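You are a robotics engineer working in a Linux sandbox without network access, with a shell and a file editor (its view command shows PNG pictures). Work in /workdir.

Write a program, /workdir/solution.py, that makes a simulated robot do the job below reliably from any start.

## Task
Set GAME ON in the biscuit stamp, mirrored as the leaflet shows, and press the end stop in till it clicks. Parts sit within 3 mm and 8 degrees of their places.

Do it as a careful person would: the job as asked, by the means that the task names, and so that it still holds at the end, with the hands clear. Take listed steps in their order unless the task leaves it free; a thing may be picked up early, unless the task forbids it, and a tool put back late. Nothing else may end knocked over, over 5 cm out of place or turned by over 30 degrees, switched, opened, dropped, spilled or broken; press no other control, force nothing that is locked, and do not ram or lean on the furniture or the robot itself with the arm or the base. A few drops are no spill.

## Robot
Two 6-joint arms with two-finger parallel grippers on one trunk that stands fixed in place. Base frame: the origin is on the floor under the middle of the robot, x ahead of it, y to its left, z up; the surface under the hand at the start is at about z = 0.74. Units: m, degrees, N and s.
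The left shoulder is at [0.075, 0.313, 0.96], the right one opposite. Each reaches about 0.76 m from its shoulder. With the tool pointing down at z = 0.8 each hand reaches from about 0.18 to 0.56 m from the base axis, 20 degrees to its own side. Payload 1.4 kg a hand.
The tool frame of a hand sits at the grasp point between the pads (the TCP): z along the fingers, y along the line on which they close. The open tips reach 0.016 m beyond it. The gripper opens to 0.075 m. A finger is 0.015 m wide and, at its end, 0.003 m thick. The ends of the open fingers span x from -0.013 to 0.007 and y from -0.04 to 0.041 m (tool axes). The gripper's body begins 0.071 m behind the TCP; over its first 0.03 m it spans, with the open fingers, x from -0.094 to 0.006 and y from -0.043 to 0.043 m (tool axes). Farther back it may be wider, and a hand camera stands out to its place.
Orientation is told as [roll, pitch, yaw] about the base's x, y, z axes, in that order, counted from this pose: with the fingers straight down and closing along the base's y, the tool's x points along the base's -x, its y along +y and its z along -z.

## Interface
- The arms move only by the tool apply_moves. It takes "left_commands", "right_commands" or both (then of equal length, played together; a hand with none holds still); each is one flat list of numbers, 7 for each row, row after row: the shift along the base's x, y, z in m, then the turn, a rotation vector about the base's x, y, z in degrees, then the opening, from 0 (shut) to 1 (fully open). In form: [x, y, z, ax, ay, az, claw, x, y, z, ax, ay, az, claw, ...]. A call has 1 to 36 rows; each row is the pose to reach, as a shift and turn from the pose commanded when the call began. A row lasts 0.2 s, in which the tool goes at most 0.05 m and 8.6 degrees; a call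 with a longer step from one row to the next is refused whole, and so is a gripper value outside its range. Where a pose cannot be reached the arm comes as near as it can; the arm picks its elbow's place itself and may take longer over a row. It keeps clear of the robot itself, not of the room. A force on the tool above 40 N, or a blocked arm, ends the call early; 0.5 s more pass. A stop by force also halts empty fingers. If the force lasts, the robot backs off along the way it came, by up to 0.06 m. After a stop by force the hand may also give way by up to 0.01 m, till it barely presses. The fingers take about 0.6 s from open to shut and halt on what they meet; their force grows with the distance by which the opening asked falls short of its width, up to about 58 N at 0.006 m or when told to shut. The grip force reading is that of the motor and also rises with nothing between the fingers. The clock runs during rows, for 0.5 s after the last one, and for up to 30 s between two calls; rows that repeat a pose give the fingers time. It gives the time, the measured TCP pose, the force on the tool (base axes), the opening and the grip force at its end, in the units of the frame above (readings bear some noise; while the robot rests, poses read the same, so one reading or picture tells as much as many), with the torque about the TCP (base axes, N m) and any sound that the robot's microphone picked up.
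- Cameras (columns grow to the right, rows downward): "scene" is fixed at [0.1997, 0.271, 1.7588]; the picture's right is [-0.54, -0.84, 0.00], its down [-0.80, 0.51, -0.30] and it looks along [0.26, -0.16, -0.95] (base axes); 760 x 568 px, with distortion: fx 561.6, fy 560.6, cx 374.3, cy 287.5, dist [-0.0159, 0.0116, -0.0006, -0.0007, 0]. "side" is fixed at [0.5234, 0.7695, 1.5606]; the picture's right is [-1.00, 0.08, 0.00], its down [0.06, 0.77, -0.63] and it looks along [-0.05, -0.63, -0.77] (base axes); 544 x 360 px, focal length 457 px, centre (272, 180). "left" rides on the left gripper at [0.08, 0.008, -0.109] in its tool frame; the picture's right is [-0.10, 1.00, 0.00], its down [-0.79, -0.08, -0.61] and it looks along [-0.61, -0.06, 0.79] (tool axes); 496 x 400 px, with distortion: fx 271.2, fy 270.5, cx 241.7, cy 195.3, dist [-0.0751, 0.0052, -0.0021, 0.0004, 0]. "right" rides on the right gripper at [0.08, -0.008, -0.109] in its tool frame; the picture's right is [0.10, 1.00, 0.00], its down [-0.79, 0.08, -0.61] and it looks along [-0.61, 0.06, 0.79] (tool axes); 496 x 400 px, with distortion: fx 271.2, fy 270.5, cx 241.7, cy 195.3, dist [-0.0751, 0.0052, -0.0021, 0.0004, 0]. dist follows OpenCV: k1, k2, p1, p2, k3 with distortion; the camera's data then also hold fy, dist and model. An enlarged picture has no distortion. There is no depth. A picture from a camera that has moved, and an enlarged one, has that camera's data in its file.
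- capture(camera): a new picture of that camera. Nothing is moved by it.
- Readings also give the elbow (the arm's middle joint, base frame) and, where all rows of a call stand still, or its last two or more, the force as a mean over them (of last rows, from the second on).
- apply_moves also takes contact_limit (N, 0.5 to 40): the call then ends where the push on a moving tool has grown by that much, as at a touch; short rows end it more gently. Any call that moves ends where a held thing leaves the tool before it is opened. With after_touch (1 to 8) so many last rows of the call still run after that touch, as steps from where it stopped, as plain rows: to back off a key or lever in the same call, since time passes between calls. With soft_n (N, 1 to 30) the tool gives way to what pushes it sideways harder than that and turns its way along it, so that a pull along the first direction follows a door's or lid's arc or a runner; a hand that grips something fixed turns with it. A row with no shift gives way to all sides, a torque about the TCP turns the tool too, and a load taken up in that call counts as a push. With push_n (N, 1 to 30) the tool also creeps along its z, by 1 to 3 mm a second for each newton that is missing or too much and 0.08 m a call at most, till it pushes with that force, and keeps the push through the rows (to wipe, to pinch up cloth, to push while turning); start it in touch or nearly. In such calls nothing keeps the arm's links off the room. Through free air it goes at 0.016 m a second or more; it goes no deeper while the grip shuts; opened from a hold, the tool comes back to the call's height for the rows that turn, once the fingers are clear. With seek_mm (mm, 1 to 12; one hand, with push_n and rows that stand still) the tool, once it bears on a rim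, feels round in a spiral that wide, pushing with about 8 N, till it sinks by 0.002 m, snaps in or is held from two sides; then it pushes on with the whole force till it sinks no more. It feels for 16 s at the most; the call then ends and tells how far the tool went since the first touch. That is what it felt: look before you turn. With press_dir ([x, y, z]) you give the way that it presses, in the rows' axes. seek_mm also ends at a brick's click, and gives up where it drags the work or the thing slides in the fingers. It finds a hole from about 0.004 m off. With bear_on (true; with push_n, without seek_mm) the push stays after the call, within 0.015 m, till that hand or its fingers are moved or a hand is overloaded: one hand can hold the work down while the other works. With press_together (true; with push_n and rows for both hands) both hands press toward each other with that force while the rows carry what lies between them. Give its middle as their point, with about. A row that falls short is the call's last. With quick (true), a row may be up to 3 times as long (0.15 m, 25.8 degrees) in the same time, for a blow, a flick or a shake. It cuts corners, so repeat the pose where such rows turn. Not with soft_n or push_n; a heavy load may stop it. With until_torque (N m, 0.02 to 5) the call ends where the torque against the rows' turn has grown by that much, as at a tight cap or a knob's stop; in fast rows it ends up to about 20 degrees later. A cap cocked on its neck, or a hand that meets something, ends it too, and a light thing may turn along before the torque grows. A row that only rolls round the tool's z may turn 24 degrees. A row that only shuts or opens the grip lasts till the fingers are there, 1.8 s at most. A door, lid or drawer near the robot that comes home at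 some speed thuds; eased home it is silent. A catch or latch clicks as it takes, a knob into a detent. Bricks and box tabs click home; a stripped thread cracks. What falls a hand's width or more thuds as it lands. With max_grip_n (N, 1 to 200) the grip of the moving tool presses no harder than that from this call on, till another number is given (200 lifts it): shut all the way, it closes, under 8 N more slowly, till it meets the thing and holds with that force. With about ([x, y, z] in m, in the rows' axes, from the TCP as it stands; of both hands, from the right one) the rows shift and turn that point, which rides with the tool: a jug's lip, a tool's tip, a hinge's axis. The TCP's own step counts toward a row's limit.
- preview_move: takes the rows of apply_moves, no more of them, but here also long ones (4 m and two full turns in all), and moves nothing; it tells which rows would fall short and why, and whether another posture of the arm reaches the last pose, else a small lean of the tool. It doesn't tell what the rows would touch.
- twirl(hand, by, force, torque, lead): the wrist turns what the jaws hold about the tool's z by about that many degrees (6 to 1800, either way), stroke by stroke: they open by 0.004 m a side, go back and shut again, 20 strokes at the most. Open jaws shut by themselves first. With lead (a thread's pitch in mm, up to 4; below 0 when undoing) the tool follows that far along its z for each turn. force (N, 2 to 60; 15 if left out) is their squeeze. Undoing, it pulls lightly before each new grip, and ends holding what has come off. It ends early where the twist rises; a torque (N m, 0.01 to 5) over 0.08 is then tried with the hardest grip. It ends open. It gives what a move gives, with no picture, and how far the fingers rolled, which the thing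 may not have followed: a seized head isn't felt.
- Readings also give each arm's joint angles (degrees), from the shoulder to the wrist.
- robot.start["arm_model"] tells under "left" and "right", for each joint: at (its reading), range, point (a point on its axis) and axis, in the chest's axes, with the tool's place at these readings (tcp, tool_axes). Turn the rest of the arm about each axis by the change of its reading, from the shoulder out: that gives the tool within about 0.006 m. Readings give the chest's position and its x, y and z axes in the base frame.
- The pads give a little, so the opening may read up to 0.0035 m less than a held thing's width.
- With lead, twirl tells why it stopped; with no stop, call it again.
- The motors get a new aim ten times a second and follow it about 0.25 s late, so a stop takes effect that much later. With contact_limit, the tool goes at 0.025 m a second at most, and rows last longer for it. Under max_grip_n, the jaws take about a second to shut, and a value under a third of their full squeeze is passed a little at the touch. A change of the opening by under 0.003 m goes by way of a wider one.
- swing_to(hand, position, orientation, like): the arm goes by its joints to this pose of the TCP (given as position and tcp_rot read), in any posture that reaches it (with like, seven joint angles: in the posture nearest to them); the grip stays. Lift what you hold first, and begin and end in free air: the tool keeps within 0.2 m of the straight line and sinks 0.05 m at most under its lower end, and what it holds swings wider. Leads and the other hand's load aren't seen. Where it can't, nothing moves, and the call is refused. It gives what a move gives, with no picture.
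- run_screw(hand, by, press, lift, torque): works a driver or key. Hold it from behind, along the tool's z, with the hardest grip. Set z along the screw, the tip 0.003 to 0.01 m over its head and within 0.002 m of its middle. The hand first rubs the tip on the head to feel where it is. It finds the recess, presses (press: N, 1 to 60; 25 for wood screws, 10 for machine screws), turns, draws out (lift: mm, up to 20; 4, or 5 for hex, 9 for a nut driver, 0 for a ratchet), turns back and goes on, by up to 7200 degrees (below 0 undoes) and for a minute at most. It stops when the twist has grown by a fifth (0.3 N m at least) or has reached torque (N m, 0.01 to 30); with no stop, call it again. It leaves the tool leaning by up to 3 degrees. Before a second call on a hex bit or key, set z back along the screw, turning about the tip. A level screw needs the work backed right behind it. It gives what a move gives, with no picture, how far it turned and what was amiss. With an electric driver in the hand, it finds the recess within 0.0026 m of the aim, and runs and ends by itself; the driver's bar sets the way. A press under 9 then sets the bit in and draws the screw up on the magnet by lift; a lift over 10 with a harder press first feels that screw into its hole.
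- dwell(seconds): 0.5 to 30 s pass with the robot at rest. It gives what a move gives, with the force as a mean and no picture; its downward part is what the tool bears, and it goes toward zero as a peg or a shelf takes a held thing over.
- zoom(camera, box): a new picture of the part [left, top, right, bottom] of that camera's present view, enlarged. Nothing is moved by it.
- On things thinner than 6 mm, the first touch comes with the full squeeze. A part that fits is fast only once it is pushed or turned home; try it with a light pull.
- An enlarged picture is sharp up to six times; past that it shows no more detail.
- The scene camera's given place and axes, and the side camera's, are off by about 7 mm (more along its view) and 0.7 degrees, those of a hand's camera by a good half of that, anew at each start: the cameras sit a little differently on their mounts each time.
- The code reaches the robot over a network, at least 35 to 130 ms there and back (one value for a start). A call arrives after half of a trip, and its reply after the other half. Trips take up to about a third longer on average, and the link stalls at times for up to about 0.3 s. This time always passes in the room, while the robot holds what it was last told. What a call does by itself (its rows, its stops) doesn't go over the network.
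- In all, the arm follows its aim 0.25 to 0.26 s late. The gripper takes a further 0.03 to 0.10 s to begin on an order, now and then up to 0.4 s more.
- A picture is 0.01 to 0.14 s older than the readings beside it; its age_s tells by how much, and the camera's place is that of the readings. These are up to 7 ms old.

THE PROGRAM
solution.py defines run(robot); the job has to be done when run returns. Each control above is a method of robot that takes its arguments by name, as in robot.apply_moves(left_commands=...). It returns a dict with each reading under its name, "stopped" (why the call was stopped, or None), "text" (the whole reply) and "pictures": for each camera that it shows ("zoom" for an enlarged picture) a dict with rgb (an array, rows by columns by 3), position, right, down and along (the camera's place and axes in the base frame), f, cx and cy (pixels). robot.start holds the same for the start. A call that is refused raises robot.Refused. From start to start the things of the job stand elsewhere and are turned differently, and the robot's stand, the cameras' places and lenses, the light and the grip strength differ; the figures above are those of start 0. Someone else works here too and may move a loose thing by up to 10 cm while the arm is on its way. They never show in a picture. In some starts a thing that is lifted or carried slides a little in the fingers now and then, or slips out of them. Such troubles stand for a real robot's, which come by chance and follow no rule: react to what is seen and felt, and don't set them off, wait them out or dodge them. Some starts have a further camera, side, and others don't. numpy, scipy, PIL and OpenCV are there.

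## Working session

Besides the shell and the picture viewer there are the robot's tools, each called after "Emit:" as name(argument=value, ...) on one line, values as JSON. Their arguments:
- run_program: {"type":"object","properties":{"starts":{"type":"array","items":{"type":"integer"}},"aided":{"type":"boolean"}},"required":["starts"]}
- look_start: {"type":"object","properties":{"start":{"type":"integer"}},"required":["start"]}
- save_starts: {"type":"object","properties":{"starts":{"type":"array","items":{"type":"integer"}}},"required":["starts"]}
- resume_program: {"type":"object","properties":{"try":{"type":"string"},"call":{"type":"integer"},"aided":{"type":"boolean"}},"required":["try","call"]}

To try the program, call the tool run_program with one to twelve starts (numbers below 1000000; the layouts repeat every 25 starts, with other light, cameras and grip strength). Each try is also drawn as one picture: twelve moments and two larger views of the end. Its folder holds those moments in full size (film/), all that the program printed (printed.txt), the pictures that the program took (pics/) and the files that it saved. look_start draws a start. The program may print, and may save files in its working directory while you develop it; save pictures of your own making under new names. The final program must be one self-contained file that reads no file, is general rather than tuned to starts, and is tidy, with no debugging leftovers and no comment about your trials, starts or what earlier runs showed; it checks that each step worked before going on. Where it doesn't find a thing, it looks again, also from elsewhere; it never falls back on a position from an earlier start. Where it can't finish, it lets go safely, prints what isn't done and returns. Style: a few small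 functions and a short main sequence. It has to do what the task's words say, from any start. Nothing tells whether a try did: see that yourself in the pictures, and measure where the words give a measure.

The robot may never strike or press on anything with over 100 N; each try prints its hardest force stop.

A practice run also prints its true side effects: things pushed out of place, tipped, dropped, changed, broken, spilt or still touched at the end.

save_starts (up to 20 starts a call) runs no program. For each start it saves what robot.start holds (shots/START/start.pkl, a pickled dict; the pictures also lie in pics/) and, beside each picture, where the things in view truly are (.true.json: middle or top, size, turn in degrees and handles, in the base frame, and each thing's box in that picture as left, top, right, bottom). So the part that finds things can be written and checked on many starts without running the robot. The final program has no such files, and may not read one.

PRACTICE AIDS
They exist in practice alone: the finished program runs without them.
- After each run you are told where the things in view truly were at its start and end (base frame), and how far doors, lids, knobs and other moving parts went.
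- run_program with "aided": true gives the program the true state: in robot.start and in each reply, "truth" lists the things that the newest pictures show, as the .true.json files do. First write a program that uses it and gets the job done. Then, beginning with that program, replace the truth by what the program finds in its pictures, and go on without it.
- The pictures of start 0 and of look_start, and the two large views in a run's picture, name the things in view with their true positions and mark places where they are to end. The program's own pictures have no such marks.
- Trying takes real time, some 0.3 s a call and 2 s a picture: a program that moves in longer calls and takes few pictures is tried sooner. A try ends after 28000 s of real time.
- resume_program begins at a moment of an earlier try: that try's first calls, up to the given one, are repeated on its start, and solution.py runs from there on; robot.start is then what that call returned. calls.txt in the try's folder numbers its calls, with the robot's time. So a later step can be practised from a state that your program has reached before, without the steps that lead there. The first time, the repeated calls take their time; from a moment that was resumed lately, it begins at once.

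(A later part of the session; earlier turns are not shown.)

```bash
cd /workdir && ls && wc -l src/*.py && cat src/plan.py
```

```text
b1.py
b2.py
b3.py
b4.py
b5.py
b6.py
build.sh
c1.py
c2.py
cast.py
ch.py
ch2.py
d1.py
ds.py
ds_034_start213.pkl
ds_034_start217.pkl
ds_034_start219.pkl
ds_034_start220.pkl
ds_034_start221.pkl
f1.py
f2.py
f3.py
fing.pkl
fing_fit.pkl
fr.npy
hb.py
hb2.py
ins.py
ins2.py
k1.py
keep.pkl
l1.py
l2.py
l3.py
l4.py
lg.py
lk.py
m1.py
m2.py
m3.py
m4.py
m5.py
m6.py
m7.py
mv.py
o1.txt
o2.txt
obs1.pkl
p1.py
pics
pr.py
pv.py
r1.py
r2.py
runs
sh.py
shots
sl.py
solution.py
solution_dev_backup.py
solution_final_028.py
solution_final_034.py
src
src_017
src_025
src_026
src_028
src_034
src_old
st.py
start0
sv.py
t1.py
t2.py
t3.py
t4.py
t5.py
t6.py
tidy.py
tools.py
u1.py
u2.py
u3.py
u4.py
v1.py
v2.py
v3.py
v4.py
v5.py
v6.py
w1.py
w2.py
w3.py
  281 src/arm.py
   35 src/dev.py
   21 src/exp_stop.py
    7 src/hook_press.py
  445 src/job.py
   30 src/kin.py
  142 src/plan.py
  251 src/see.py
  335 src/vis.py
 1547 total


# ---------------------------------------------------------------- choosing grasps

HOVER, LIFTED, TRUNK = 0.055, 0.0108, 0.162
FINGER_POINTS = np.vstack([TIP] + [TIP[[0, 1, 3, 4]] * (1 - k) + TIP[5:] * k for k in (0.2, 0.4, 0.7)]
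                          + [SHANK[:4] * (1 - k) + SHANK[4:] * k for k in (0.2, 0.5)]) * MM
LATTICE = np.array(list(itertools.product((-1, 0, 1), repeat=3)))
BODY_POINTS = np.vstack([LATTICE * (13, 20, 13) @ turn(37 * DEG * Y) + (87, 0, -118),
                         LATTICE * (52, 46, 15) + (-44, 0, -84),
                         LATTICE * (52, 55, 25) + (-44, 0, -126)]) * MM


def hand_points(gap):
    finger = FINGER_POINTS + gap / 2 * Y
    return np.vstack([finger, finger * (1, -1, 1), BODY_POINTS])


def stamp_blocks(stamp, count):
    """The stamp with so many tiles in it, as blocks: a pose, half sizes, a height and a rounding."""
    row = in_stamp(stamp, -0.084 + 0.01 * count)
    return [(stamp, (0.089, 0.021), WALL, 0), (stamp, (0.1, 0.026), 0.014, 0),
            (in_stamp(stamp, -0.0865), (0.0025, 0.021), 0.015, 0),
            (row, (0.01 * count, 0.011), 0.021 if count else 0, 0)]


def loose_blocks(view, stamp, leaflet, tile):
    """The other tiles on the table, as round blocks."""
    def apart(place):
        return norm(place[:2] - tile[:2, 3]) > 0.02 and np.any(np.abs(apply(inv(stamp), place)[:2]) > (0.115, 0.042))

    return [(pose(p=place), (0, 0), 0.025, 0.017) for paint in (*ORDER, "teal", "wood")
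            for place in list(filter(apart, blobs(view, paint, 0.1, leaflet)))[:3]]


def clearance(points, blocks):
    least = points[:, 2].min() - TABLE
    for T, half, height, rounding in blocks:
        p = apply(inv(T), points)
        beside = np.linalg.norm(np.maximum(np.abs(p[:, :2]) - half, 0), axis=1) - rounding
        least = min(least, np.maximum(beside, p[:, 2] - height).min())
    return least


def strain(arm, T, gap, blocks, leaflet, shift):
    """How awkward a tool pose is, by tilt, joint limits and nearness to things; inf where it won't do."""
    joints = [arm.inverse(moved(T, np.r_[shift + height * Z, 0, 0, 0]), 2 * DEG) for height in (0, HOVER)]
    if joints[0] is None or joints[1] is None or T[1, 3] * arm.side < -0.17:
        return np.inf
    room = np.minimum(joints - arm.LOW, arm.HIGH - joints).min(0)
    farther = pose(T[:3, :3], T[:3, 3] + shift + 0.03 * (T[:3, 3] - arm.base) * (1, 1, 0) + HOVER * Z)
    points = apply(T, hand_points(gap))
    free = clearance(points, [block for block in blocks if norm(block[0][:3, 3] - T[:3, 3]) < 0.3])
    ahead = -(apply(inv(leaflet), points) @ LEAFLET.planes[:, :3].T + LEAFLET.planes[:, 3]).max(1).min()
    aside = np.abs(points[:, 1]).max() - max(0.45, abs(T[1, 3]) + 0.06)
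    behind = TRUNK - points[:, 0].min() - shift[0]
    if free < 0.0015 or ahead > 0.035 or behind > 0:
        return np.inf
    tilt = np.arccos(min(-T[2, 2], 1))
    return ((tilt / (30 * DEG)) ** 2 + 5 * ramp(tilt, 33 * DEG, 50 * DEG) + 3 * np.sum(ramp(room, 25 * DEG, 0) ** 2)
            + ramp(free, 0.008, 0) ** 2 + 16 * ramp(ahead, -0.03, 0.035) + 5 * ramp(aside, 0, 0.04)
            + 5 * ramp(behind, -0.035, 0) + 2 * (arm.inverse(farther) is None))


class Grasp:
    """A hold on two sides of a tile: the tool's pose in the tile's frame, and the width between the pads.
    A rough one, askew or on a fallen tile, serves only to bring the tile to a better spot."""

    def __init__(self, name, quarter, tilt, skew=0.0, fallen=False):
        R = turn((quarter * np.pi / 2 + skew) * Z) @ turn(-tilt * Y) @ DOWN
        pad = R @ (0.001, 0, 0.014 if fallen else 0.011)
        self.T = pose(R, (-pad[0], -pad[1], 0.0115 - pad[2] if fallen else LIFTED - (TIP @ R[2]).min() * MM))
        self.name, self.skew, self.misses = name, skew, 0
        self.endwise, self.rough = quarter % 2 == 1, fallen or skew != 0
        self.width = ((0.0178, 0.024) if name == "stop" else (0.022, 0.02))[quarter % 2]
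        self.opening = (0.03 if fallen and not self.endwise else self.width) + 0.014 + 0.02 * abs(np.sin(skew))

    def lean(self):
        """How far the tile must lean when it is set down from this hold."""
        tilt = np.arctan2(-self.T[2, 0], -self.T[2, 2])
        return tilt - np.clip(tilt, -25 * DEG, 50 * DEG)

    def over(self, spot):
        """The tool's pose for setting the tile down on a spot."""
        return rested(self.name, spot, turn(self.lean() * self.T[:3, 1])) @ self.T


def grasps(name, skews=(0,), fallen=False):
    return [Grasp(name, quarter, tilt * DEG, skew * DEG, fallen) for quarter in range(4) for skew in skews
            for tilt in (range(-180, 180, 10) if fallen else (*range(-15, 56, 5), 52.5))]


def bay_poses(name, stamp):
    """The poses in which a part may go into the bay."""
    T = in_stamp(stamp, 0.0712, 0.0035)
    return [T, T @ pose(turn(np.pi * Z))] if name in SYMMETRIC else [T]


def free_spots(view):
    """Poses on bare places of the table, in easy reach of both arms."""
    rgb = view.sample(view.project(GRID - 0.014 * Z))
    bare = (view.likeness(rgb, "table") + view.likeness(rgb, "wood") > 0.5).astype(np.uint8)
    room = cv2.distanceTransform(cv2.medianBlur(bare, 3), cv2.DIST_L2, 3)[::5, ::5].ravel() * 0.002
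    places = GRID[::5, ::5].reshape(-1, 3) - 0.014 * Z
    rank = np.linalg.norm(places[:, :2] - (0.35, 0), axis=1) - 2 * np.minimum(room, 0.06)
    spots = []
    for place in places[np.argsort(np.where((room > 0.03) & (places[:, 0] > 0.29), rank, np.inf))[:600]]:
        if all(norm(place - other) > 0.08 for other in spots):
            spots.append(place)
    return [pose(turn(yaw * DEG * Z), spot) for spot in spots[:6] for yaw in range(0, 360, 20)]


def pusher(R, stamp):
    """For shut fingers turned by R: the TCP's offset from the middle of the pushed tile's rear foot edge,
    and the slope of the finger where it meets the tile."""
    tips = np.vstack([TIP, TIP * (1, -1, 1)]) * MM @ (stamp[:3, :3].T @ R).T
    lift = 0.0105 - tips[:, 2].min()
    shares = np.linspace(0, 1, 41)[:, None, None, None]
    points = (tips[:, None] * shares + tips[None] * (1 - shares)).reshape(-1, 3) + lift * Z
    low, high = (points[points[:, 2] < top] for top in (0.015, 0.018))
    touching = high[high[:, 0] < high[:, 0].min() + 0.3 * MM]
    offset = np.array([-high[:, 0].min(), -touching[:, 1].mean(), lift])
    return offset, np.arctan2(low[:, 0].min() - high[:, 0].min(), 0.003)


def push_pose(R, stamp, x):
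    """The pose in which shut fingers turned by R touch the back of a tile at x in the channel."""
    return pose(R, apply(stamp, pusher(R, stamp)[0] + (x + 0.01, 0, FLOOR)))


def press_pose(R, stamp, x):
    """The pose in which shut fingers turned by R touch the top of a part at x in the channel."""
    tips = np.vstack([TIP, TIP * (1, -1, 1)]) * MM @ R.T
    lowest = tips[tips[:, 2] < tips[:, 2].min() + 1 * MM]
    return pose(R, in_stamp(stamp, x, 0.021)[:3, 3] - lowest.mean(0))


def leanings(arm, place):
    """Tool orientations that lean away from an arm's base, with any roll."""
    heading = np.arctan2(*(place - arm.base)[1::-1])
    return [turn(heading * Z) @ turn(-tilt * DEG * Y) @ turn(roll * DEG * Z) @ DOWN
            for tilt in range(0, 56, 5) for roll in range(-90, 91, 15)]
```

```bash
cd /workdir && cat src/job.py
```

```text
# ---------------------------------------------------------------- the job

class Job:
    def __init__(self, robot):
        self.robot, self.arms = robot, [Arm(robot, hand) for hand in ("left", "right")]
        self.eyes = {arm: Camera(robot, arm.hand, arm) for arm in self.arms}
        self.fixed = [Camera(robot, name) for name in ("scene", "side") if name in robot.start["pictures"]]
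        self.stamp = self.tile = self.leaflet = self.view = self.holder = self.grasp = None
        self.done, self.tiles, self.blocks, self.shifts, self.mishaps = [], {}, [], [], []
        self.jammed, self.pushes, self.vain = False, 0, 0

    def prepare(self):
        """Calibrates both hand cameras, with the fingertips in front of the table, and finds the leaflet."""
        for arm in self.arms:
            for x, y in ((0.32, 0.2), (0.36, 0.26), (0.34, 0.12), (0.3, 0.3), (0.4, 0.2), (0.28, 0.15)):
                arm.swing((x, y * arm.side, 0.87))
                if self.eyes[arm].calibrate():
                    break
            else:
                raise Setback(f"the {arm.hand} fingertips were not seen")
            arm.park()
        self.leaflet = find_leaflet(self.fixed[0].capture())
        note("leaflet", self.leaflet)  # dbg
        return True

    # ------------------------------------------------------------ the table as a whole

    def shift(self, arm, T):
        """How far an arm's own measure of a place lies from the fixed camera's."""
        known = [(round(norm(place - T[:3, 3]), 2) + (who is not arm), shift)
                 for who, place, shift, sure in reversed(self.shifts) if sure or norm(place[:2] - T[:2, 3]) < 0.012]
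        return min(known, key=first, default=(0, np.zeros(3)))[1]

    def expected(self, arm, T):
        return pose(T[:3, :3], T[:3, 3] + self.shift(arm, T))

    def confirm(self, arm, T, seen):
        """Compares what a hand's camera sees with what the fixed camera showed."""
        shift = seen[:3, 3] - T[:3, 3]
        sure = norm(shift - self.shift(arm, T)) < 0.025
        self.shifts.append((arm, T[:3, 3], shift, sure))
        if not sure:
            raise Setback("something may have been moved")

    def lookouts(self):
        """The fixed cameras, then the hands' cameras from several places over the table."""
        yield from self.fixed
        for arm in self.arms:
            for x, y, tilt in ((0.36, 0.35, 5), (0.36, 0.1, 5), (0.52, 0.12, 35), (0.54, 0.3, 35)):
                arm.line(pose(turn(-tilt * DEG * Y) @ DOWN, (x, y * arm.side, 0.89)), stride=0.03, opening=0)
                yield self.eyes[arm]
            arm.park()

    def sightings(self, name):
        """The poses of the stamp and of a part, from each lookout that shows the part.
        What only a hand sees from afar is set on the table, in the fixed camera's measure."""
        stamp = None
        for camera in self.lookouts():
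            camera.capture()
            seen = find_stamp(camera, self.stamp, self.tiles) if stamp is None or not camera.arm else None
            stamp = stamp if seen is None else seen
            if stamp is not None:
                last = in_channel(stamp, name, self.tiles[name]) if name in self.tiles else self.tile
                tile = pose() if self.holder else find_tile(camera, name, stamp, self.leaflet, self.tiles, last)
                if tile is not None and camera.arm and seen is None:
                    tile[:2, 3] -= self.shift(camera.arm, tile)[:2]
                    tile[2, 3] += TABLE - apply(tile, corners_of(SHAPES[name]))[:, 2].min()
                if tile is not None:
                    yield stamp, tile

    def survey(self, name):
        """Finds the stamp, the part in work and what lies around, with the arms drawn back.
        After some vain tries to pick the part up, it goes by another lookout."""
        for arm in self.arms:
            arm.park()
        found = list(itertools.islice(self.sightings(name), (1, 1, 1, 2, 2, 3, 3)[self.vain % 7]))
        if not found:
            raise Setback("it or the stamp was not found")
        for arm in self.arms:
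            arm.park()
        stamp, tile = found[-1]
        self.stamp, self.tile, self.view = stamp, tile, self.fixed[0].wide
        put_in = self.tiles.pop(name, None) is not None
        if in_bay(name, stamp, tile) or put_in and at_lips(stamp, tile):
            self.tiles[name] = apply(inv(stamp), tile[:3, 3])[0]
        self.blocks = stamp_blocks(stamp, len(self.done)) + loose_blocks(self.view, stamp, self.leaflet, tile)
        note("survey", name, stamp, tile, self.blocks)  # dbg

    def strain(self, arm, T, gap):
        """How awkward a tool pose is; one that is like the pose at a setback counts as worse."""
        steps = [difference(at, T) for who, at in self.mishaps if who is arm]
        alike = sum(norm(step[:3]) < 0.09 and norm(step[3:]) < 20 * DEG for step in steps)
        return strain(arm, T, gap, self.blocks, self.leaflet, self.shift(arm, T)) + alike

    def to_bay(self, arm, grasp):
        """The cost of putting a part into the bay from this hold, and its pose there."""
        if grasp.rough or grasp.misses > 1 or grasp.endwise and grasp.name == "stop":
            return np.inf, None
        return min(((self.strain(arm, T @ grasp.T, grasp.width + 0.008) + 0.3 * grasp.endwise, T)
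                    for T in bay_poses(grasp.name, self.stamp)), key=first)

    def to_spot(self, arm, grasp, spot):
        return 0.3 * self.strain(arm, grasp.over(spot), grasp.opening)

    def to_grip(self, arm, grasp, T):
        askew = (grasp.skew / (10 * DEG)) ** 2 + abs(grasp.lean()) / (5 * DEG)
        return self.strain(arm, T @ grasp.T, grasp.opening) + askew

    def ranked(self, holds, cost):
        options = [(cost(arm, grasp), arm, grasp) for arm in self.arms for grasp in holds]
        return sorted((option for option in options if option[0] < np.inf), key=first)

    def plan(self, name):
        """The arm, the grasp and where to take the part: to the bay, or to a spot where it is gripped anew."""
        starts = [(0, self.holder, self.grasp)] if self.holder else []
        for skews in ((0,), (-45, -30, -15, 0, 15, 30)):
            if not starts or starts[0][0] > 9:
                holds = grasps(name, skews, self.tile[2, 2] < 0.9)
                starts = self.ranked(holds, lambda *way: self.to_grip(*way, self.tile))
        ends = self.ranked(grasps(name), lambda *way: self.to_bay(*way)[0])
        if not starts or not ends:
            raise Setback("it or the bay is out of reach")
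        best = (np.inf,)
        for cost, arm, grasp in starts:
            more, T = self.to_bay(arm, grasp)
            best = min(best, (cost + more, arm, grasp, T), key=first)
        for spot in free_spots(self.view) if best[0] > starts[0][0] + ends[0][0] + 2 else ():
            onward = 2 + min(cost + self.to_grip(arm, grasp, spot) for cost, arm, grasp in ends[:8])
            for cost, arm, grasp in starts[:8] if onward + starts[0][0] < best[0] else ():
                best = min(best, (cost + self.to_spot(arm, grasp, spot) + onward, arm, grasp, spot), key=first)
        if best[0] == np.inf:
            raise Setback("no way was found to take it to the bay")
        note("plan", name, best[0], best[1].hand, best[2].T, best[2].skew, best[3], over_channel(self.stamp, best[3]))  # dbg
        return best[1:]

    # ------------------------------------------------------------ looking from a hand

    def held(self, arm):
        return arm.T @ inv(self.grasp.T)

    def in_the_way(self, arm, name=None):
        """What hides things from a hand's camera."""
        return [(finger_shape(arm.gap), arm.T)] + ([(SHAPES[name], self.held(arm))] if name else [])

    def see_tile(self, arm, name, T, radius=0.0):
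        """A loose tile's pose. A first look searches within radius; a later one may leave the pose as it is.
        After a poor fit it is tried without its foot, which a tray's rim may hide."""
        view = self.eyes[arm].zoom(apply(T, 0.01 * Z) + CUBE * (0.025 + radius, 0.025 + radius, 0.014))
        yaws, doubt = (np.arange(-12, 13, 4), FIRST_DOUBT) if radius else (np.zeros(1), NEXT_DOUBT)
        fingers = self.in_the_way(arm)
        score, found = search(view.without(fingers), SHAPES[name], T, radius or 0.01, yaws * DEG, 0.7 * MM)
        best_fit = lambda parts: max((fit(view, parts, start, doubt, fingers, (5, 3, 2, 1.2, 0.8, 0.6))
                                      for start in (found, T)), key=first)
        share, seen = best_fit(SHAPES[name])
        if share < 0.5:
            upper = best_fit(SHAPES[name] + [RIM])
            share, seen = upper if upper[0] > share - 0.1 else (share, seen)
        note("see_tile", name, share, seen, inv(arm.T) @ seen, score)  # dbg
        if share + score < (0.8 if radius else 0.3):
            raise Setback("it is not where it was seen")
        return seen if radius or share > 0.35 else T

    def see_stamp(self, arm, name, stamp, radius=0.0, whole=False):
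        """The stamp's pose and the view of it, or of its bay. A first look searches within radius;
        a later one may leave the pose as it is."""
        around = CUBE * ((0.09 if whole else 0.05) + radius, 0.03 + radius, 0.012) + (0 if whole else 0.055, 0, 0.025)
        view = self.eyes[arm].zoom(np.vstack([apply(stamp, around), apply(arm.T, CUBE * 0.018 + 0.025 * Z)]))
        yaws, doubt = (np.arange(-8, 9, 2), FIRST_DOUBT) if radius else (np.arange(-2, 3, 2), NEXT_DOUBT)
        hidden = self.in_the_way(arm, name if self.holder else None)
        share, seen = track_stamp(view, stamp, radius or 0.014, yaws * DEG, doubt, self.tiles, hidden)
        note("see_stamp", share, seen)  # dbg
        if share < 0.45 and self.clear_of(arm, stamp):
            raise Setback("the stamp is not where it was seen")
        return seen if share > 0.45 else stamp, view

    def clear_of(self, arm, stamp):
        """Whether the held part, or else the fingertips, are well above the stamp's walls."""
        low = self.held(arm)[:3, 3] if self.holder else apply(arm.T, 0.016 * Z) - 0.012 * Z
        return apply(inv(stamp), low)[2] > WALL + 0.002

    def see_held(self, arm, name, view, behind=()):
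        """Checks how the part sits in the fingers."""
        if arm.gap < self.grasp.width - 0.005:
            raise Setback("it has slipped out of the fingers")
        share, T = track_held(view, name, arm.T, self.held(arm), [*self.in_the_way(arm), *behind], bool(behind))
        note("see_held", name, share, inv(arm.T) @ T, difference(inv(arm.T) @ T, inv(self.grasp.T)) / ([MM] * 3 + [DEG] * 3))  # dbg
        self.grasp.T = inv(T) @ arm.T
        if share < 0.2:
            self.grasp.misses += 1
            raise Setback("it has moved in the fingers")

    # ------------------------------------------------------------ the steps

    def pick(self, arm, name, grasp):
        T = self.expected(arm, self.tile)
        arm.travel(raised(T @ grasp.T, HOVER), stride=0.03, opening=grasp.opening / arm.SPAN)
        T = self.see_tile(arm, name, T, 0.04)
        self.confirm(arm, self.tile, T)
        arm.line(raised(T @ grasp.T, 0.022))
        for _ in range(3):
            T = self.see_tile(arm, name, T)
            miss = difference(T @ grasp.T, arm.T)
            if norm(miss[:2]) < 0.003 and norm(miss[3:]) < 3 * DEG:
                break
            arm.settle(raised(T @ grasp.T, 0.017), 1.5 * MM, 3 * MM, 1.5 * DEG, tries=3)
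        arm.settle(raised(T @ grasp.T, 0.008), 2 * MM, 2 * MM, 2 * DEG, tries=2)
        arm.settle(T @ grasp.T, 2 * MM, 1.2 * MM, 2 * DEG, tries=5)
        at = inv(T) @ arm.T
        note("closing", inv(at), inv(grasp.T))  # dbg
        if norm(at[:3, 3] - grasp.T[:3, 3]) > 0.007:
            raise Setback("the fingers did not get round it")
        arm.grip(0, max_grip_n=15)
        note("gap", arm.gap / MM, grasp.width / MM)  # dbg
        if not -0.002 < arm.gap - grasp.width < (0.013 if grasp.rough else 0.0006):
            raise Setback("it was not gripped squarely")
        across = grasp.T[:3, 1]
        grasp.T[:3, 3] = at[:3, 3] - across * (across @ at[:3, 3])
        self.holder, self.grasp, self.vain = arm, grasp, 0
        arm.lift(HOVER)
        if not grasp.rough:
            self.see_held(arm, name, self.eyes[arm].zoom(apply(self.held(arm), CUBE * 0.025 + 0.01 * Z)))

    def let_go(self, arm):
        arm.release()
        self.holder = None
        arm.rise()

    def set_down(self, arm, spot):
        T = pose(p=self.shift(arm, spot)) @ self.grasp.over(spot)
        arm.travel(raised(T, HOVER))
        arm.line(raised(T, 0.012))
        arm.line(raised(T, -0.001), stride=0.003)
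        self.tile = None if self.grasp.rough else spot
        self.let_go(arm)

    def insert(self, arm, name, target):
        """Lowers the held part into the bay, steering it by the hand's camera. Once between the walls it is not lifted.
        The stop first goes down well behind the last tile, so as not to catch on it."""
        bay, stamp = inv(self.stamp) @ target, self.expected(arm, target) @ inv(target) @ self.stamp
        goal = lambda height, back=0.0: stamp @ pose(p=(back, 0, FLOOR + height - bay[2, 3])) @ bay @ self.grasp.T
        steer = lambda T, *bounds: arm.settle(T, *bounds, about=inv(self.grasp.T))
        wide = 0.006 * (name == "stop")
        self.grasp.misses += 1
        arm.travel(goal(0.05))
        stamp, _ = self.see_stamp(arm, name, stamp, 0.035)
        self.confirm(arm, target, stamp @ bay)
        arm.line(goal(0.022 + wide, wide))
        for ease in np.linspace(1, 1.6, 12):
            stamp, view = self.see_stamp(arm, name, stamp)
            if self.clear_of(arm, stamp):
                self.see_held(arm, name, view, [(SHAPES["stamp"], stamp), *loaded(stamp, self.tiles)])
                if self.strain(arm, target @ self.grasp.T, arm.gap + 0.008) == np.inf:
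                    raise Setback("it cannot reach the bay as it is held")
            miss = difference(inv(stamp) @ self.held(arm), bay)
            height = miss[2] + bay[2, 3] - FLOOR
            note("miss", miss / ([MM] * 3 + [DEG] * 3), height / MM)  # dbg
            if height < 0.0042 or self.clicked():
                break
            if wide and height > 0.017 and miss[0] < 0.002:
                steer(goal(0.026, wide), 1.5 * MM, 2 * MM, 2 * DEG, 3)
            elif height > 0.014:
                steer(goal(0.0115, wide), 0.9 * MM, 1.5 * MM, 1.5 * DEG, 4)
            elif max(abs(miss[0]) / 0.0018, abs(miss[1]) / 0.0011, norm(miss[3:]) / (3 * DEG)) < ease:
                for lower in (0.007,) if height > 0.0095 else (0.004, 0.0015):
                    steer(goal(lower), 1 * MM, 1.2 * MM, 2 * DEG, 2)
            else:
                steer(goal(0.011 if height > 0.007 else height), 0.7 * MM, 1.5 * MM, 1.5 * DEG, 3)
        if apply(inv(stamp), self.held(arm)[:3, 3])[2] > WALL - 0.0012 and not self.clicked():
            raise Setback("it did not go into the bay")
        self.tiles[name] = bay[0, 3]
        self.let_go(arm)

    def come_over(self, arm, name, T):
        """Brings the shut fingers high over a pose at the stamp, and gives the stamp as seen from there."""
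        x = self.tiles[name]
        place = in_stamp(self.stamp, x)
        shift = pose(p=self.shift(arm, place))
        arm.line(raised(shift @ T, 0.045), stride=0.03, opening=0)
        stamp, _ = self.see_stamp(arm, name, shift @ self.stamp, 0.035, whole=True)
        self.confirm(arm, place, in_stamp(stamp, x))
        return stamp

    def slider(self, begin, end):
        """The arm and the tool's orientation for a push along the channel."""
        options = []
        for arm in self.arms:
            for R in leanings(arm, in_stamp(self.stamp, (begin + end) / 2)[:3, 3]):
                slope = pusher(R, self.stamp)[1]
                cost = sum(self.strain(arm, push_pose(R, self.stamp, x), 0) for x in (begin, end - 0.002))
                options.append((cost + 2 * (slope / (25 * DEG)) ** 2, arm, R))
        cost, arm, R = min(options, key=first)
        note("slide", cost, arm.hand, R, begin, pusher(R, self.stamp)[1] / DEG)  # dbg
        if cost == np.inf:
            raise Setback("no way was found to slide it")
        return arm, R

    def slide(self, name):
        """Pushes a tile along the channel to its place with the shut fingertips, and stops if the stamp goes along.
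        A run-up in short steps takes up the play in the joints."""
        begin, end = self.tiles[name], slot(name)
        arm, R = self.slider(begin + 0.022, end)
        goal = lambda x, height=0.0: raised(push_pose(R, stamp, x), height + 0.0025 * ramp(x, 0.05, 0.06))
        look = lambda: self.see_stamp(arm, name, stamp, whole=True)[0]
        stamp = self.come_over(arm, name, push_pose(R, self.stamp, begin + 0.022))
        arm.line(goal(begin + 0.022, 0.016))
        stamp = look()
        for height in (0.007, 0):
            arm.settle(goal(begin + 0.022, height), 3 * MM, 2 * MM, 2 * DEG, tries=2)
        for x in begin + np.array([0.018, 0.014, 0.01]):
            arm.line(goal(x), lead=1)
        stamp = before = look()
        note("run-up", difference(arm.T, goal(x)) / ([MM] * 3 + [DEG] * 3))  # dbg
        arm.settle(goal(x), 4 * MM, 2.5 * MM, 3 * DEG, tries=2)
        for x in [x for x in begin - np.array([-5, 1, 8, 16, 45, 80, 115]) * MM if x > end + 0.01] + [end + 0.006]:
            arm.line(goal(x), stride=0.005, lead=1)
            self.tiles[name] = min(x, begin)
            stamp = look() if x < begin - 0.005 else stamp
            note("pushed", x / MM, difference(arm.T, goal(x)) / ([MM] * 3 + [DEG] * 3), arm.force, apply(inv(before), stamp[:3, 3]) / MM)  # dbg
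            if apply(inv(before), stamp[:3, 3])[0] < -0.009:
                self.jammed = True
                arm.lift(HOVER, 0.01, lead=1)
                raise Setback("it jams in the channel")
        arm.line(goal(end - 0.0005), stride=0.004, lead=1)
        for _ in range(3):
            if difference(goal(end), arm.T)[:3] @ stamp[:3, 0] > -0.3 * MM:
                break
            arm.settle(goal(end - 0.001), 0.6 * MM, 2 * MM, 3 * DEG, tries=1)
        note("pushed home", difference(arm.T, goal(end))[:3] @ stamp[:3, :3] / MM, arm.force)  # dbg
        self.tiles[name] = end
        self.pushes += 1
        arm.line(goal(end + 0.006, 0.004), arm.nearest(goal(end + 0.006, HOVER)), stride=0.01, lead=1)

    def press(self, name, forces):
        """Presses a part down with the shut fingertips, harder each time, till a click is heard."""
        x = self.tiles[name]
        cost, arm, R = min(((self.strain(arm, press_pose(R, self.stamp, x), 0) + abs(R[2, 1]), arm, R)
                            for arm in self.arms for R in leanings(arm, self.tile[:3, 3])), key=first)
        note("press", cost, arm.hand, R)  # dbg
        if cost == np.inf:
            raise Setback("no way was found to press it")
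        stamp = self.come_over(arm, name, press_pose(R, self.stamp, x))
        arm.line(raised(press_pose(R, stamp, x), 0.015))
        for height in (0.007, 0.004):
            stamp, _ = self.see_stamp(arm, name, stamp, whole=x < 0.05)
            arm.settle(raised(press_pose(R, stamp, x), height), 1.5 * MM, 1.5 * MM, 2 * DEG, tries=3)
        above = arm.T
        for force in forces:
            if not self.clicked() and norm(difference(arm.T, above)[:2]) < 0.006:
                arm.bear(force)
                note("bear", force, difference(arm.T, above) / ([MM] * 3 + [DEG] * 3), arm.force, self.clicked())  # dbg
        arm.lift(0.02, 0.005)
        if name == "stop" and not self.clicked():
            raise Setback("no click was heard")

    def clicked(self):
        return any(arm.heard & {"snap", "click"} for arm in self.arms)

    def is_home(self, name):
        """Whether a tile stands at its place. The next tile takes it along, so the last is judged most strictly.
        Once it has been pushed home twice it gets more leeway, as a shadow can mislead the camera."""
        leeway = (0.0015, 0.0025) if name == "G" else (0.0025, 0.008)
        return self.tiles[name] < slot(name) + leeway[self.pushes > 1]

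    def recover(self):
        """Opens a hand that has missed, lost or clicked in its part, and lifts both. A halt upsets the aims of both."""
        if self.holder and (self.holder.gap < 0.012 or self.clicked()):
            self.holder = self.tile = None
        halted = any(arm.halted for arm in self.arms)
        for arm in self.arms:
            arm.halted = halted
            if arm is not self.holder and arm.opening == 0 and arm.gap > 0.005:
                arm.release()
            arm.rise()

    def advance(self, name):
        """Looks how a part stands and takes the next step with it. Tells whether it is home."""
        self.recover()
        self.survey(name)
        note("off", name, difference(inv(self.stamp) @ self.tile, in_stamp(pose(), slot(name))) / ([MM] * 3 + [DEG] * 3))  # dbg
        if name == "stop" and self.clicked() and over_channel(self.stamp, self.tile):
            return True
        if name not in self.tiles:
            self.vain += not self.holder
            arm, grasp, target = self.plan(name)
            for each in self.arms:
                each.heard.clear()
            if not self.holder:
                self.pick(arm, name, grasp)
            if over_channel(self.stamp, target):
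                self.insert(arm, name, target)
            else:
                self.set_down(arm, target)
        elif name == "stop":
            self.press(name, (5, 9, 14))
        elif self.is_home(name):
            return True
        elif self.jammed:
            self.jammed = False
            self.press(name, (4,))
        else:
            self.slide(name)
        return False

    def attempt(self, what, step, *arguments):
        """Takes a step and gives its result; after a setback it tells so and gives None."""
        try:
            return step(*arguments)
        except (Setback, self.robot.Refused) as setback:
            print(f"{what}: {setback}")
            note("SETBACK", what, str(setback))  # dbg
            self.mishaps += [(arm, arm.T) for arm in self.arms if arm.T[2, 3] < 0.87]

    def set_part(self, name):
        """Works on a part till it is home, and tells whether it is."""
        self.tile, self.pushes, self.vain = None, 0, 0
        if any(self.attempt(name, self.advance, name) for _ in range(16)):
            self.tiles[name] = slot(name)
            self.done.append(name)
        return name in self.done

    def put_down(self):
        self.recover()
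        if self.holder:
            cost = lambda spot: self.to_spot(self.holder, self.grasp, spot)
            self.set_down(self.holder, min(free_spots(self.view), key=cost))

    def finish(self):
        """Puts down what is still held and draws both hands back."""
        for _ in range(3):
            self.attempt("letting go", self.put_down)
        for arm in self.arms:
            self.attempt("drawing back", arm.park)


def run(robot):
    job = Job(robot)
    if job.attempt("start", job.prepare):
        for name in ORDER:
            if not job.set_part(name):
                break
    job.finish()
    missing = ORDER[len(job.done):]
    print("Not done: " + ", ".join(missing) if missing else "GAME ON is set and the end stop has clicked in.")
```

```bash
cd /workdir && cat src/arm.py; cat build.sh; cat tools.py
```

```text
import copy
import itertools
import re

import cv2
import numpy as np
from scipy.linalg import eigvalsh
from scipy.spatial import ConvexHull

MM, DEG = 0.001, np.pi / 180
X, Y, Z = np.eye(3)
DOWN = np.diag([-1.0, 1.0, -1.0])


def turn(vector):
    return cv2.Rodrigues(np.asarray(vector, float))[0]


def turn_vector(R):
    return cv2.Rodrigues(np.ascontiguousarray(R))[0].ravel()


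def pose(R=np.eye(3), p=(0, 0, 0)):
    T = np.eye(4)
    T[:3, :3], T[:3, 3] = R, p
    return T


def inv(T):
    return pose(T[:3, :3].T, -T[:3, :3].T @ T[:3, 3])


def apply(T, points):
    return np.asarray(points) @ T[:3, :3].T + T[:3, 3]


def moved(T, step):
    """T shifted by step[:3] and turned about its own origin by step[3:], in base axes."""
    return pose(turn(step[3:]) @ T[:3, :3], T[:3, 3] + step[:3])


def raised(T, height):
    return pose(T[:3, :3], T[:3, 3] + height * Z)


def difference(goal, T):
    return np.r_[goal[:3, 3] - T[:3, 3], turn_vector(goal[:3, :3] @ T[:3, :3].T)]


def norm(v):
    return float(np.linalg.norm(v))


def first(option):
    return option[0]


class Setback(Exception):
    """A step did not work as meant."""


class Arm:
    """One arm: its kinematics, and moves that allow for the friction in its joints."""
    SHOULDER, UPPER, FORE = np.array([0.02, 0, 0.96]), np.array([0, 0, 0.264]), np.array([0.245, 0, 0.06])
    WRIST, TOOL = np.array([0, 0, -0.074]), np.array([-0.0439, 0, -0.1663])
    LOW = np.array([-100, -60, -60, -172, -80, -112]) * DEG
    HIGH = np.array([100, 112, 80, -7, 80, 112]) * DEG
    REST = np.array([25, -28, 48, -20, 0, 90]) * DEG
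    SCATTER = np.array([0.08, 0.12, 0.2, 0.12, 0.1, 0.12]) * DEG
    STIFFNESS = np.array([80, 80, 80, 12, 12, 12])
    SPAN = 0.075

    def __init__(self, robot, hand):
        self.robot, self.hand = robot, hand
        self.side = 1 if hand == "left" else -1
        self.base = np.array([0.06, 0.3 * self.side, 0])
        self.band = np.array([[0.38, 1.15, 0.65, 0.7, 0.6, 0.58], [0.38, 1.55, 1.0, 0.7, 0.6, 0.58]]) * DEG
        self.opening, self.halted, self.heard = 1.0, False, set()
        self.read(robot.start)
        self.aim = self.q.copy()
        self.way = np.zeros(6)

    def frames(self, q):
        R, p, axes, points = np.eye(3), self.base, [], []
        links = (self.SHOULDER, self.UPPER, self.FORE, self.WRIST, 0 * Z, self.TOOL)
        for angle, axis, link in zip(q, (Z, Y, Y, Y, X, Z), links):
            axes.append(R @ axis)
            points.append(p)
            R = R @ turn(axis * angle)
            p = p + R @ link
        return pose(R @ DOWN, p), np.array(axes), np.array(points)

    def forward(self, q):
        return self.frames(q)[0]

    def angles(self, T):
        """The joint angles for a tool pose, whatever their limits. The arm stretches toward one too far off."""
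        R = T[:3, :3] @ DOWN
        wrist = T[:3, 3] - R @ self.TOOL - self.base
        heading = np.arctan2(wrist[1], wrist[0])
        back = turn(-heading * Z)
        R = back @ R
        pitch = np.arctan2(R[0, 2], R[2, 2])
        reach = back @ wrist - turn(pitch * Y) @ self.WRIST - self.SHOULDER
        a, b, c = norm(self.UPPER), norm(self.FORE), norm(reach)
        bend = np.arccos(np.clip((c * c - a * a - b * b) / (2 * a * b), -1, np.cos(12 * DEG)))
        shoulder = np.arctan2(reach[0], reach[2]) - np.arctan2(b * np.sin(bend), a + b * np.cos(bend))
        elbow = bend - np.arctan2(self.FORE[0], self.FORE[2])
        return np.array([heading, shoulder, elbow, pitch - shoulder - elbow,
                         -np.arcsin(np.clip(R[1, 2], -1, 1)), np.arctan2(R[1, 0], R[1, 1])])

    def inverse(self, T, margin=0.0):
        """The joint angles for a tool pose, or None if it is out of reach."""
        q = self.angles(T)
        return q if np.all(q > self.LOW + margin) and np.all(q < self.HIGH - margin) else None

    def nearest(self, T):
        """A pose within reach that comes near to T."""
        return self.forward(np.clip(self.angles(T), self.LOW - 3.5 * DEG, self.HIGH + 3.5 * DEG))

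    def read(self, reply):
        get = lambda name: reply[f"{self.hand}_{name}"]
        roll, pitch, yaw = np.array(get("tcp_rot")) * DEG
        self.T = pose(turn(yaw * Z) @ turn(pitch * Y) @ turn(roll * X) @ DOWN, get("position"))
        q = (np.delete(get("joint angles"), 2) - [0, 0, 90, 90, 90, 0]) * DEG
        self.q = q * [-self.side, 1, 1, 1, self.side, self.side]
        self.T = pose(self.forward(self.q)[:3, :3], self.T[:3, 3])
        self.gap, self.force = get("finger_gap"), np.array(get("contact_force"))
        self.heard |= set(re.findall(r"\w+", str(reply.get("heard", ""))))
        self.reply = reply

    def send(self, aims, opening=None, **options):
        """Plays joint aims, one for each row."""
        self.opening = self.opening if opening is None else opening
        for row in range(0, len(aims), 36):
            begin, part = self.forward(self.aim), aims[row:row + 36]
            steps = [difference(self.forward(q), begin) for q in part]
            rows = [float(v) for s in steps for v in (*s[:3], *s[3:] / DEG, self.opening)]
            self.read(self.robot.apply_moves(**{f"{self.hand}_commands": rows}, **options))
            self.aim = part[-1].copy()
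            note("aim", self.hand, self.aim.copy(), self.q.copy(), len(part))  # dbg
            if self.reply["stopped"] or "out of reach" in self.reply["text"]:
                self.aim, self.way, self.halted = self.q.copy(), np.zeros(6), True
                raise Setback(f"the {self.hand} arm stopped: {self.reply['stopped'] or 'a pose is out of reach'}")

    def load(self, q):
        """How much each joint's friction band has grown: the shoulder's does with the reach."""
        return np.array([1, 0.25 + 2 * norm((self.frames(q)[2][3] - self.base)[:2]), 1, 1, 1, 1])

    def between(self, begin, end):
        """The aims from one to the next, in steps short enough for a row."""
        step = difference(self.forward(end), self.forward(begin))
        rows = max(norm(step[:3]) / 0.035, norm(step[3:]) / (7 * DEG), np.abs(end - begin).sum() / (9 * DEG))
        return list(np.linspace(begin, end, int(rows) + 2)[1:])

    def follow(self, path, lead=0.85, opening=None, rest=2):
        """Goes through joint positions, with each aim ahead by its joint's friction band.
        Before a joint turns back its play is taken up, or the others would run ahead of it."""
        at, aims = self.q, [self.aim]
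        slack, way = self.aim - self.q, self.way.copy()
        for q in path:
            going = np.abs(q - at) > 0.02 * DEG
            sign = np.sign(q - at)
            band = np.where(sign > 0, self.band[0], self.band[1]) * self.load(q) * lead
            onward = (sign == way) & (slack * sign > 0.5 * band) & (slack * sign < 2 * band)
            slack = np.where(going & ~onward, sign * band, slack)
            way = np.where(going, sign, way)
            if min(np.abs(at + slack - aims[-1]).max(), np.abs(q - at).max()) > 1 * DEG:
                aims += self.between(aims[-1], at + slack)
            aims += self.between(aims[-1], q + slack)
            at = q
        self.send(aims[1:] + aims[-1:] * rest, opening)
        self.way = way

    def learn(self, before):
        travel, slack = self.q - before, (self.aim - self.q) / self.load(self.q)
        for j in np.flatnonzero((np.abs(travel) > 0.25 * DEG) & (np.sign(travel) == self.way)):
            band = self.band[0 if travel[j] > 0 else 1]
            band[j] += 0.35 * np.clip(slack[j] * self.way[j] - band[j], -0.5 * DEG, 0.5 * DEG)

    def correction(self, error, weights, point):
        """The joint step that best removes a weighted error at a point, leaving joints at rest where that is surer."""
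        _, axes, joints = self.frames(self.q)
        J = np.vstack([np.cross(axes, point - joints).T, axes.T]) * weights[:, None]
        best = (error @ error, np.zeros(6))
        for chosen in itertools.product((False, True), repeat=6):
            chosen, step = np.array(chosen), np.zeros(6)
            if chosen.any():
                step[chosen] = np.linalg.lstsq(J[:, chosen], error, rcond=None)[0]
                scatter = np.where(np.sign(step) == self.way, 1, 1.7) * self.SCATTER * chosen
                cost = norm(error - J @ step) ** 2 + np.sum((J * scatter) ** 2)
                best = min(best, (cost, step), key=first)
        return best[1]

    def settle(self, goal, across, height, angle, tries, about=np.eye(4)):
        """Works the tool toward a pose, till a point that rides with it is within these bounds."""
        weights = 1 / np.array([across, across, height, angle, angle, angle])
        for _ in range(tries):
            error = difference(goal @ about, self.T @ about) * weights
            before, step = self.q.copy(), self.correction(error, weights, (self.T @ about)[:3, 3])
            if max(norm(error[:2]), abs(error[2]), norm(error[3:])) < 1 or not step.any():
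                return
            self.follow([self.q + step])
            self.learn(before)

    def line(self, *goals, stride=0.02, **options):
        """Takes the TCP along straight lines through these poses."""
        path, before = [], self.q.copy()
        for goal in goals:
            begin, end = path[-1] if path else before, self.inverse(goal, -4 * DEG)
            if end is None:
                raise Setback("a pose is out of reach")
            at = self.forward(begin)[:3, 3] if path else self.T[:3, 3]
            count = int(max(norm(goal[:3, 3] - at) / stride, np.abs(end - begin).max() / (6 * DEG))) + 1
            for share in np.arange(1, count + 1) / count:
                between = begin + share * (end - begin)
                q = self.inverse(pose(self.forward(between)[:3, :3], at + share * (goal[:3, 3] - at)), -4 * DEG)
                path.append(between if q is None else q)
        self.follow(path, **options)
        self.learn(before)

    def lift(self, height, stride=0.015, **options):
        """Goes straight up, or as nearly so as the joints allow."""
        self.line(self.nearest(raised(self.T, height)), stride=stride, **options)

    def travel(self, goal, **options):
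        """Goes to a pose through free air. Far ahead, where the leaflet stands, it goes straight in and out."""
        ways = [self.nearest(pose(T[:3, :3], (0.57, *T[1:3, 3]))) for T in (self.T, goal) if T[0, 3] > 0.63]
        self.line(*ways, goal, **options)

    def grip(self, gap, **options):
        self.send([self.aim] * 2, gap / self.SPAN, **options)

    def release(self):
        """Takes back any push that is left in the joints, then opens wider than a tile's foot.
        Fingers that open against walls would carry them off, so these are first drawn out half open."""
        eased = self.q + np.clip(self.aim - self.q, -0.5 * self.band[1], 0.5 * self.band[0])
        self.send(np.linspace(self.aim, eased, 4)[1:])
        self.way = np.zeros(6)
        shut, wide = self.gap, max(self.gap, 0.022) + 0.013
        self.grip(wide)
        for _ in range(3):
            if self.gap < wide - 0.002:
                note("HEMMED", shut / MM, self.gap / MM)  # dbg
                self.grip((shut + self.gap) / 2)
                self.lift(0.012, 0.004)
                self.grip(wide)

    def bear(self, force):
        """Bears straight down with the fingertips, each joint's aim ahead by its share of the load, and eases off."""
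        T, axes, joints = self.frames(self.q)
        levers = np.cross(axes, apply(T, 0.016 * Z) - joints) @ -Z
        aim = self.q + levers * force / self.STIFFNESS + np.tanh(levers / 0.1) * self.band[0] * self.load(self.q)
        aims = np.linspace(self.aim, aim, 11)
        self.send([*aims[1:], aim, aim])
        note("borne", force, difference(self.T, T) / ([MM] * 3 + [DEG] * 3), self.force, self.heard)  # dbg
        self.send(aims[::-2])
        self.way = np.zeros(6)

    def swing(self, position):
        """Goes to a pose with the fingers straight down, after which the aim is known."""
        self.read(self.robot.swing_to(hand=self.hand, position=list(position), orientation=[0, 0, 0]))
        self.aim, self.way, self.halted = self.inverse(pose(DOWN, position)), np.zeros(6), False
        self.send([self.aim] * 2)

    def rise(self):
        """Goes up clear of the things on the table. After a halt it then makes sure of its aim."""
        for _ in range(3):
            if self.T[2, 3] < 0.815:
                self.lift(0.83 - self.T[2, 3])
        if self.halted:
            self.swing((0.3, 0.27 * self.side, 0.89))

    def park(self):
        """Draws back, out of the cameras' way. A hand that holds something stays over the table."""
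        rest = self.forward(self.REST * [self.side, 1, 1, 1, 1, self.side])
        if self.opening == 0 and self.gap > 0.012:
            rest = pose(DOWN, (0.3, 0.32 * self.side, 0.835))
        if norm(difference(rest, self.T)[:3]) > 0.03:
            self.rise()
            self.travel(rest, stride=0.03, rest=0)
#!/bin/bash
cd /workdir
if [ "$1" = final ]; then cat src/{arm,vis,see,plan,job}.py | grep -v '# dbg$' > solution.py; else cat src/{arm,vis,see,plan,job,dev}.py > solution.py; fi
python3 -c "import ast;ast.parse(open('solution.py').read())" && wc -l solution.py
import cv2, numpy as np, pickle
def br(im): return np.clip(im.astype(float)*(235/np.percentile(im,99.7)),0,255).astype(np.uint8)
def sheet(ims,name,cols=4,w=440,rgb=True):
    h=int(w*0.8); out=[]
    for im in ims:
        s=min(w/im.shape[1],h/im.shape[0]); r=cv2.resize(im,None,fx=s,fy=s,interpolation=cv2.INTER_AREA if s<1 else cv2.INTER_CUBIC)
        c=np.zeros((h,w,3),np.uint8); c[:r.shape[0],:r.shape[1]]=r[:h,:w]; out.append(c[...,::-1] if rgb else c)
    while len(out)%cols: out.append(out[0]*0)
    cv2.imwrite('/workdir/pics/'+name,np.vstack([np.hstack(out[i:i+cols]) for i in range(0,len(out),cols)]))
def lib(*names):
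    g={}
    exec(compile(''.join(open(f'/workdir/src/{n}.py').read() for n in names),'lib','exec'),g)
    return g
NAMES={'purple letter tile':'N','blue letter tile':'O','blank tile':'blank','green letter tile':'E','pink letter tile':'M','orange letter tile':'A','red letter tile':'G','end stop':'stop','biscuit stamp':'stamp'}
def overlay(g,view,items,crop=True,k=3):
    im=cv2.resize(br(view.rgb),None,fx=k,fy=k,interpolation=cv2.INTER_CUBIC); allp=[]
    for parts,T,others in items:
        P,ac,inner,_=g['visible_edges'](view,parts,T,others)
        if not len(P): continue
        uv=(view.project(g['apply'](T,P))+.5)*k-.5; allp.append(uv)
        for (u,v),i in zip(uv,inner): cv2.circle(im,(int(round(u)),int(round(v))),2,(255,0,0) if i else (0,255,255),-1)
    if crop and allp:
        a=np.vstack(allp); lo=np.maximum(a.min(0)-40,0).astype(int); hi=(a.max(0)+40).astype(int); im=im[lo[1]:hi[1],lo[0]:hi[0]]
    return im
np.set_printoptions(precision=2,suppress=True,linewidth=220)
import json,glob,os
def picture(run,n,cam=None):
    f=sorted(glob.glob(f'/workdir/runs/{run}/pics/{n:03d}_{cam or "*"}.png'))[0]
    p=json.load(open(f[:-4]+'.json')); p['rgb']=cv2.imread(f)[...,::-1].copy(); return p
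def log(run): return pickle.load(open(glob.glob(f'/workdir/runs/{run}')[0]+'/log.pkl','rb'))
def full():
    g=lib('arm','vis','see','plan','job'); g['note']=lambda *a:None; return g
_logs={}
def picture(run,n,cam=None):
    d=glob.glob(f'/workdir/runs/{run}')[0]
    if n==0: f=f'{d}/pics/000_{cam}.png'
    else:
        if d not in _logs: _logs[d]=[e[1] for e in log(run) if e[0] in('zoom','capture')]
        fs=sorted((x for x in glob.glob(d+'/pics/*.png') if '/000_' not in x),key=lambda x:int(os.path.basename(x).split('_')[0]))
        f=fs[_logs[d].index(n)]
    p=json.load(open(f[:-4]+'.json')); p['rgb']=cv2.imread(f)[...,::-1].copy(); return p
def sub(f,a,b):
    f='/workdir/src/'+f+'.py'; s=open(f).read(); assert s.count(a)==1,(f,a,s.count(a)); open(f,'w').write(s.replace(a,b))
class Fake:
    def __init__(s,run):
        s.run=run; s.L=log(run); s.start=dict(s.L[0][3]); s.start['pictures']={c:picture(run,0,c) for c in s.start['pictures']}
    def zoom(s,**k): return {'pictures':{'zoom':picture(s.run,s.n)}}
    def capture(s,camera): return {'pictures':{camera:picture(s.run,s.n)}}
class Replay:
    """job state of a logged run: at(n) gives (arm, view) for picture call n"""
    def __init__(s,g,run):
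        s.g=g; s.r=Fake(run); s.job=g['Job'](s.r); n=0
        for e in s.r.L:
            if e[0]=='zoom': n=e[1]
            if e[0]=='note' and e[1][0]=='calibrate' and e[1][2]>0.52:
                arm=s.sync(n); s.job.eyes[arm].calibrate()
    def sync(s,n):
        last=[e for e in s.r.L if e[0] in('apply_moves','swing_to','dwell') and e[1]<n][-1]
        for a in s.job.arms: a.read(last[3])
        s.r.n=n; cam=[e for e in s.r.L if e[0] in('zoom','capture') and e[1]==n][0][2]['camera']
        return {a.hand:a for a in s.job.arms}.get(cam)
    def at(s,n):
        arm=s.sync(n); return arm,s.job.eyes[arm].zoom(np.eye(3))
    def notes(s,n=None,kind=None):
        k=0;out=[]
        for e in s.r.L:
            if e[0]!='note': k=e[1]
            elif (n is None or k==n) and (kind is None or e[1][0]==kind): out.append((k,*e[1]))
        return out
def metpic(g,view,parts,T,others,k=4,crop=None):
    P,ac,inner,paint=g['visible_edges'](view,parts,T,others); MM=0.001
    scale=view.f/np.median(g['apply'](g['inv'](view.T)@T,P)[:,2])*MM; b=view.project(g['apply'](T,P))
    off,clear=g['edge_offsets'](view,b,ac,inner,paint,max(3,int(round(0.6*scale)))); met=(np.abs(off)<3*max(.4,.12*scale))&(clear>.2)
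    im=cv2.resize(br(view.rgb),None,fx=k,fy=k,interpolation=cv2.INTER_CUBIC); uv=(b+.5)*k-.5
    for (u,v),m,c in zip(uv,met,clear): cv2.circle(im,(int(round(u)),int(round(v))),2,(0,200,0) if m else (255,0,0) if c<=.2 else (0,0,255),-1)
    a=uv if crop is None else (view.project(g['apply'](T,crop))+.5)*k
    lo=np.maximum(a.min(0)-30,0).astype(int); hi=(a.max(0)+30).astype(int); return im[lo[1]:hi[1],lo[0]:hi[0]]
def truths(run,lo,hi,names):
    last=None
    for e in log(run):
        if e[0] in('zoom','capture') and lo<=e[1]<=hi:
            s=' '.join('%s %s %.0f/%.0f z0=%.0f'%(NAMES[t['name']],(np.array(t['centre'])*1000).round().astype(int),t['yaw'],t['tilt'],t['foot_top_z'][0]*1000) for t in e[3].get('truth',[]) if NAMES.get(t['name']) in names)
            if s and s!=last: print('  truth',e[1],s); last=s
```

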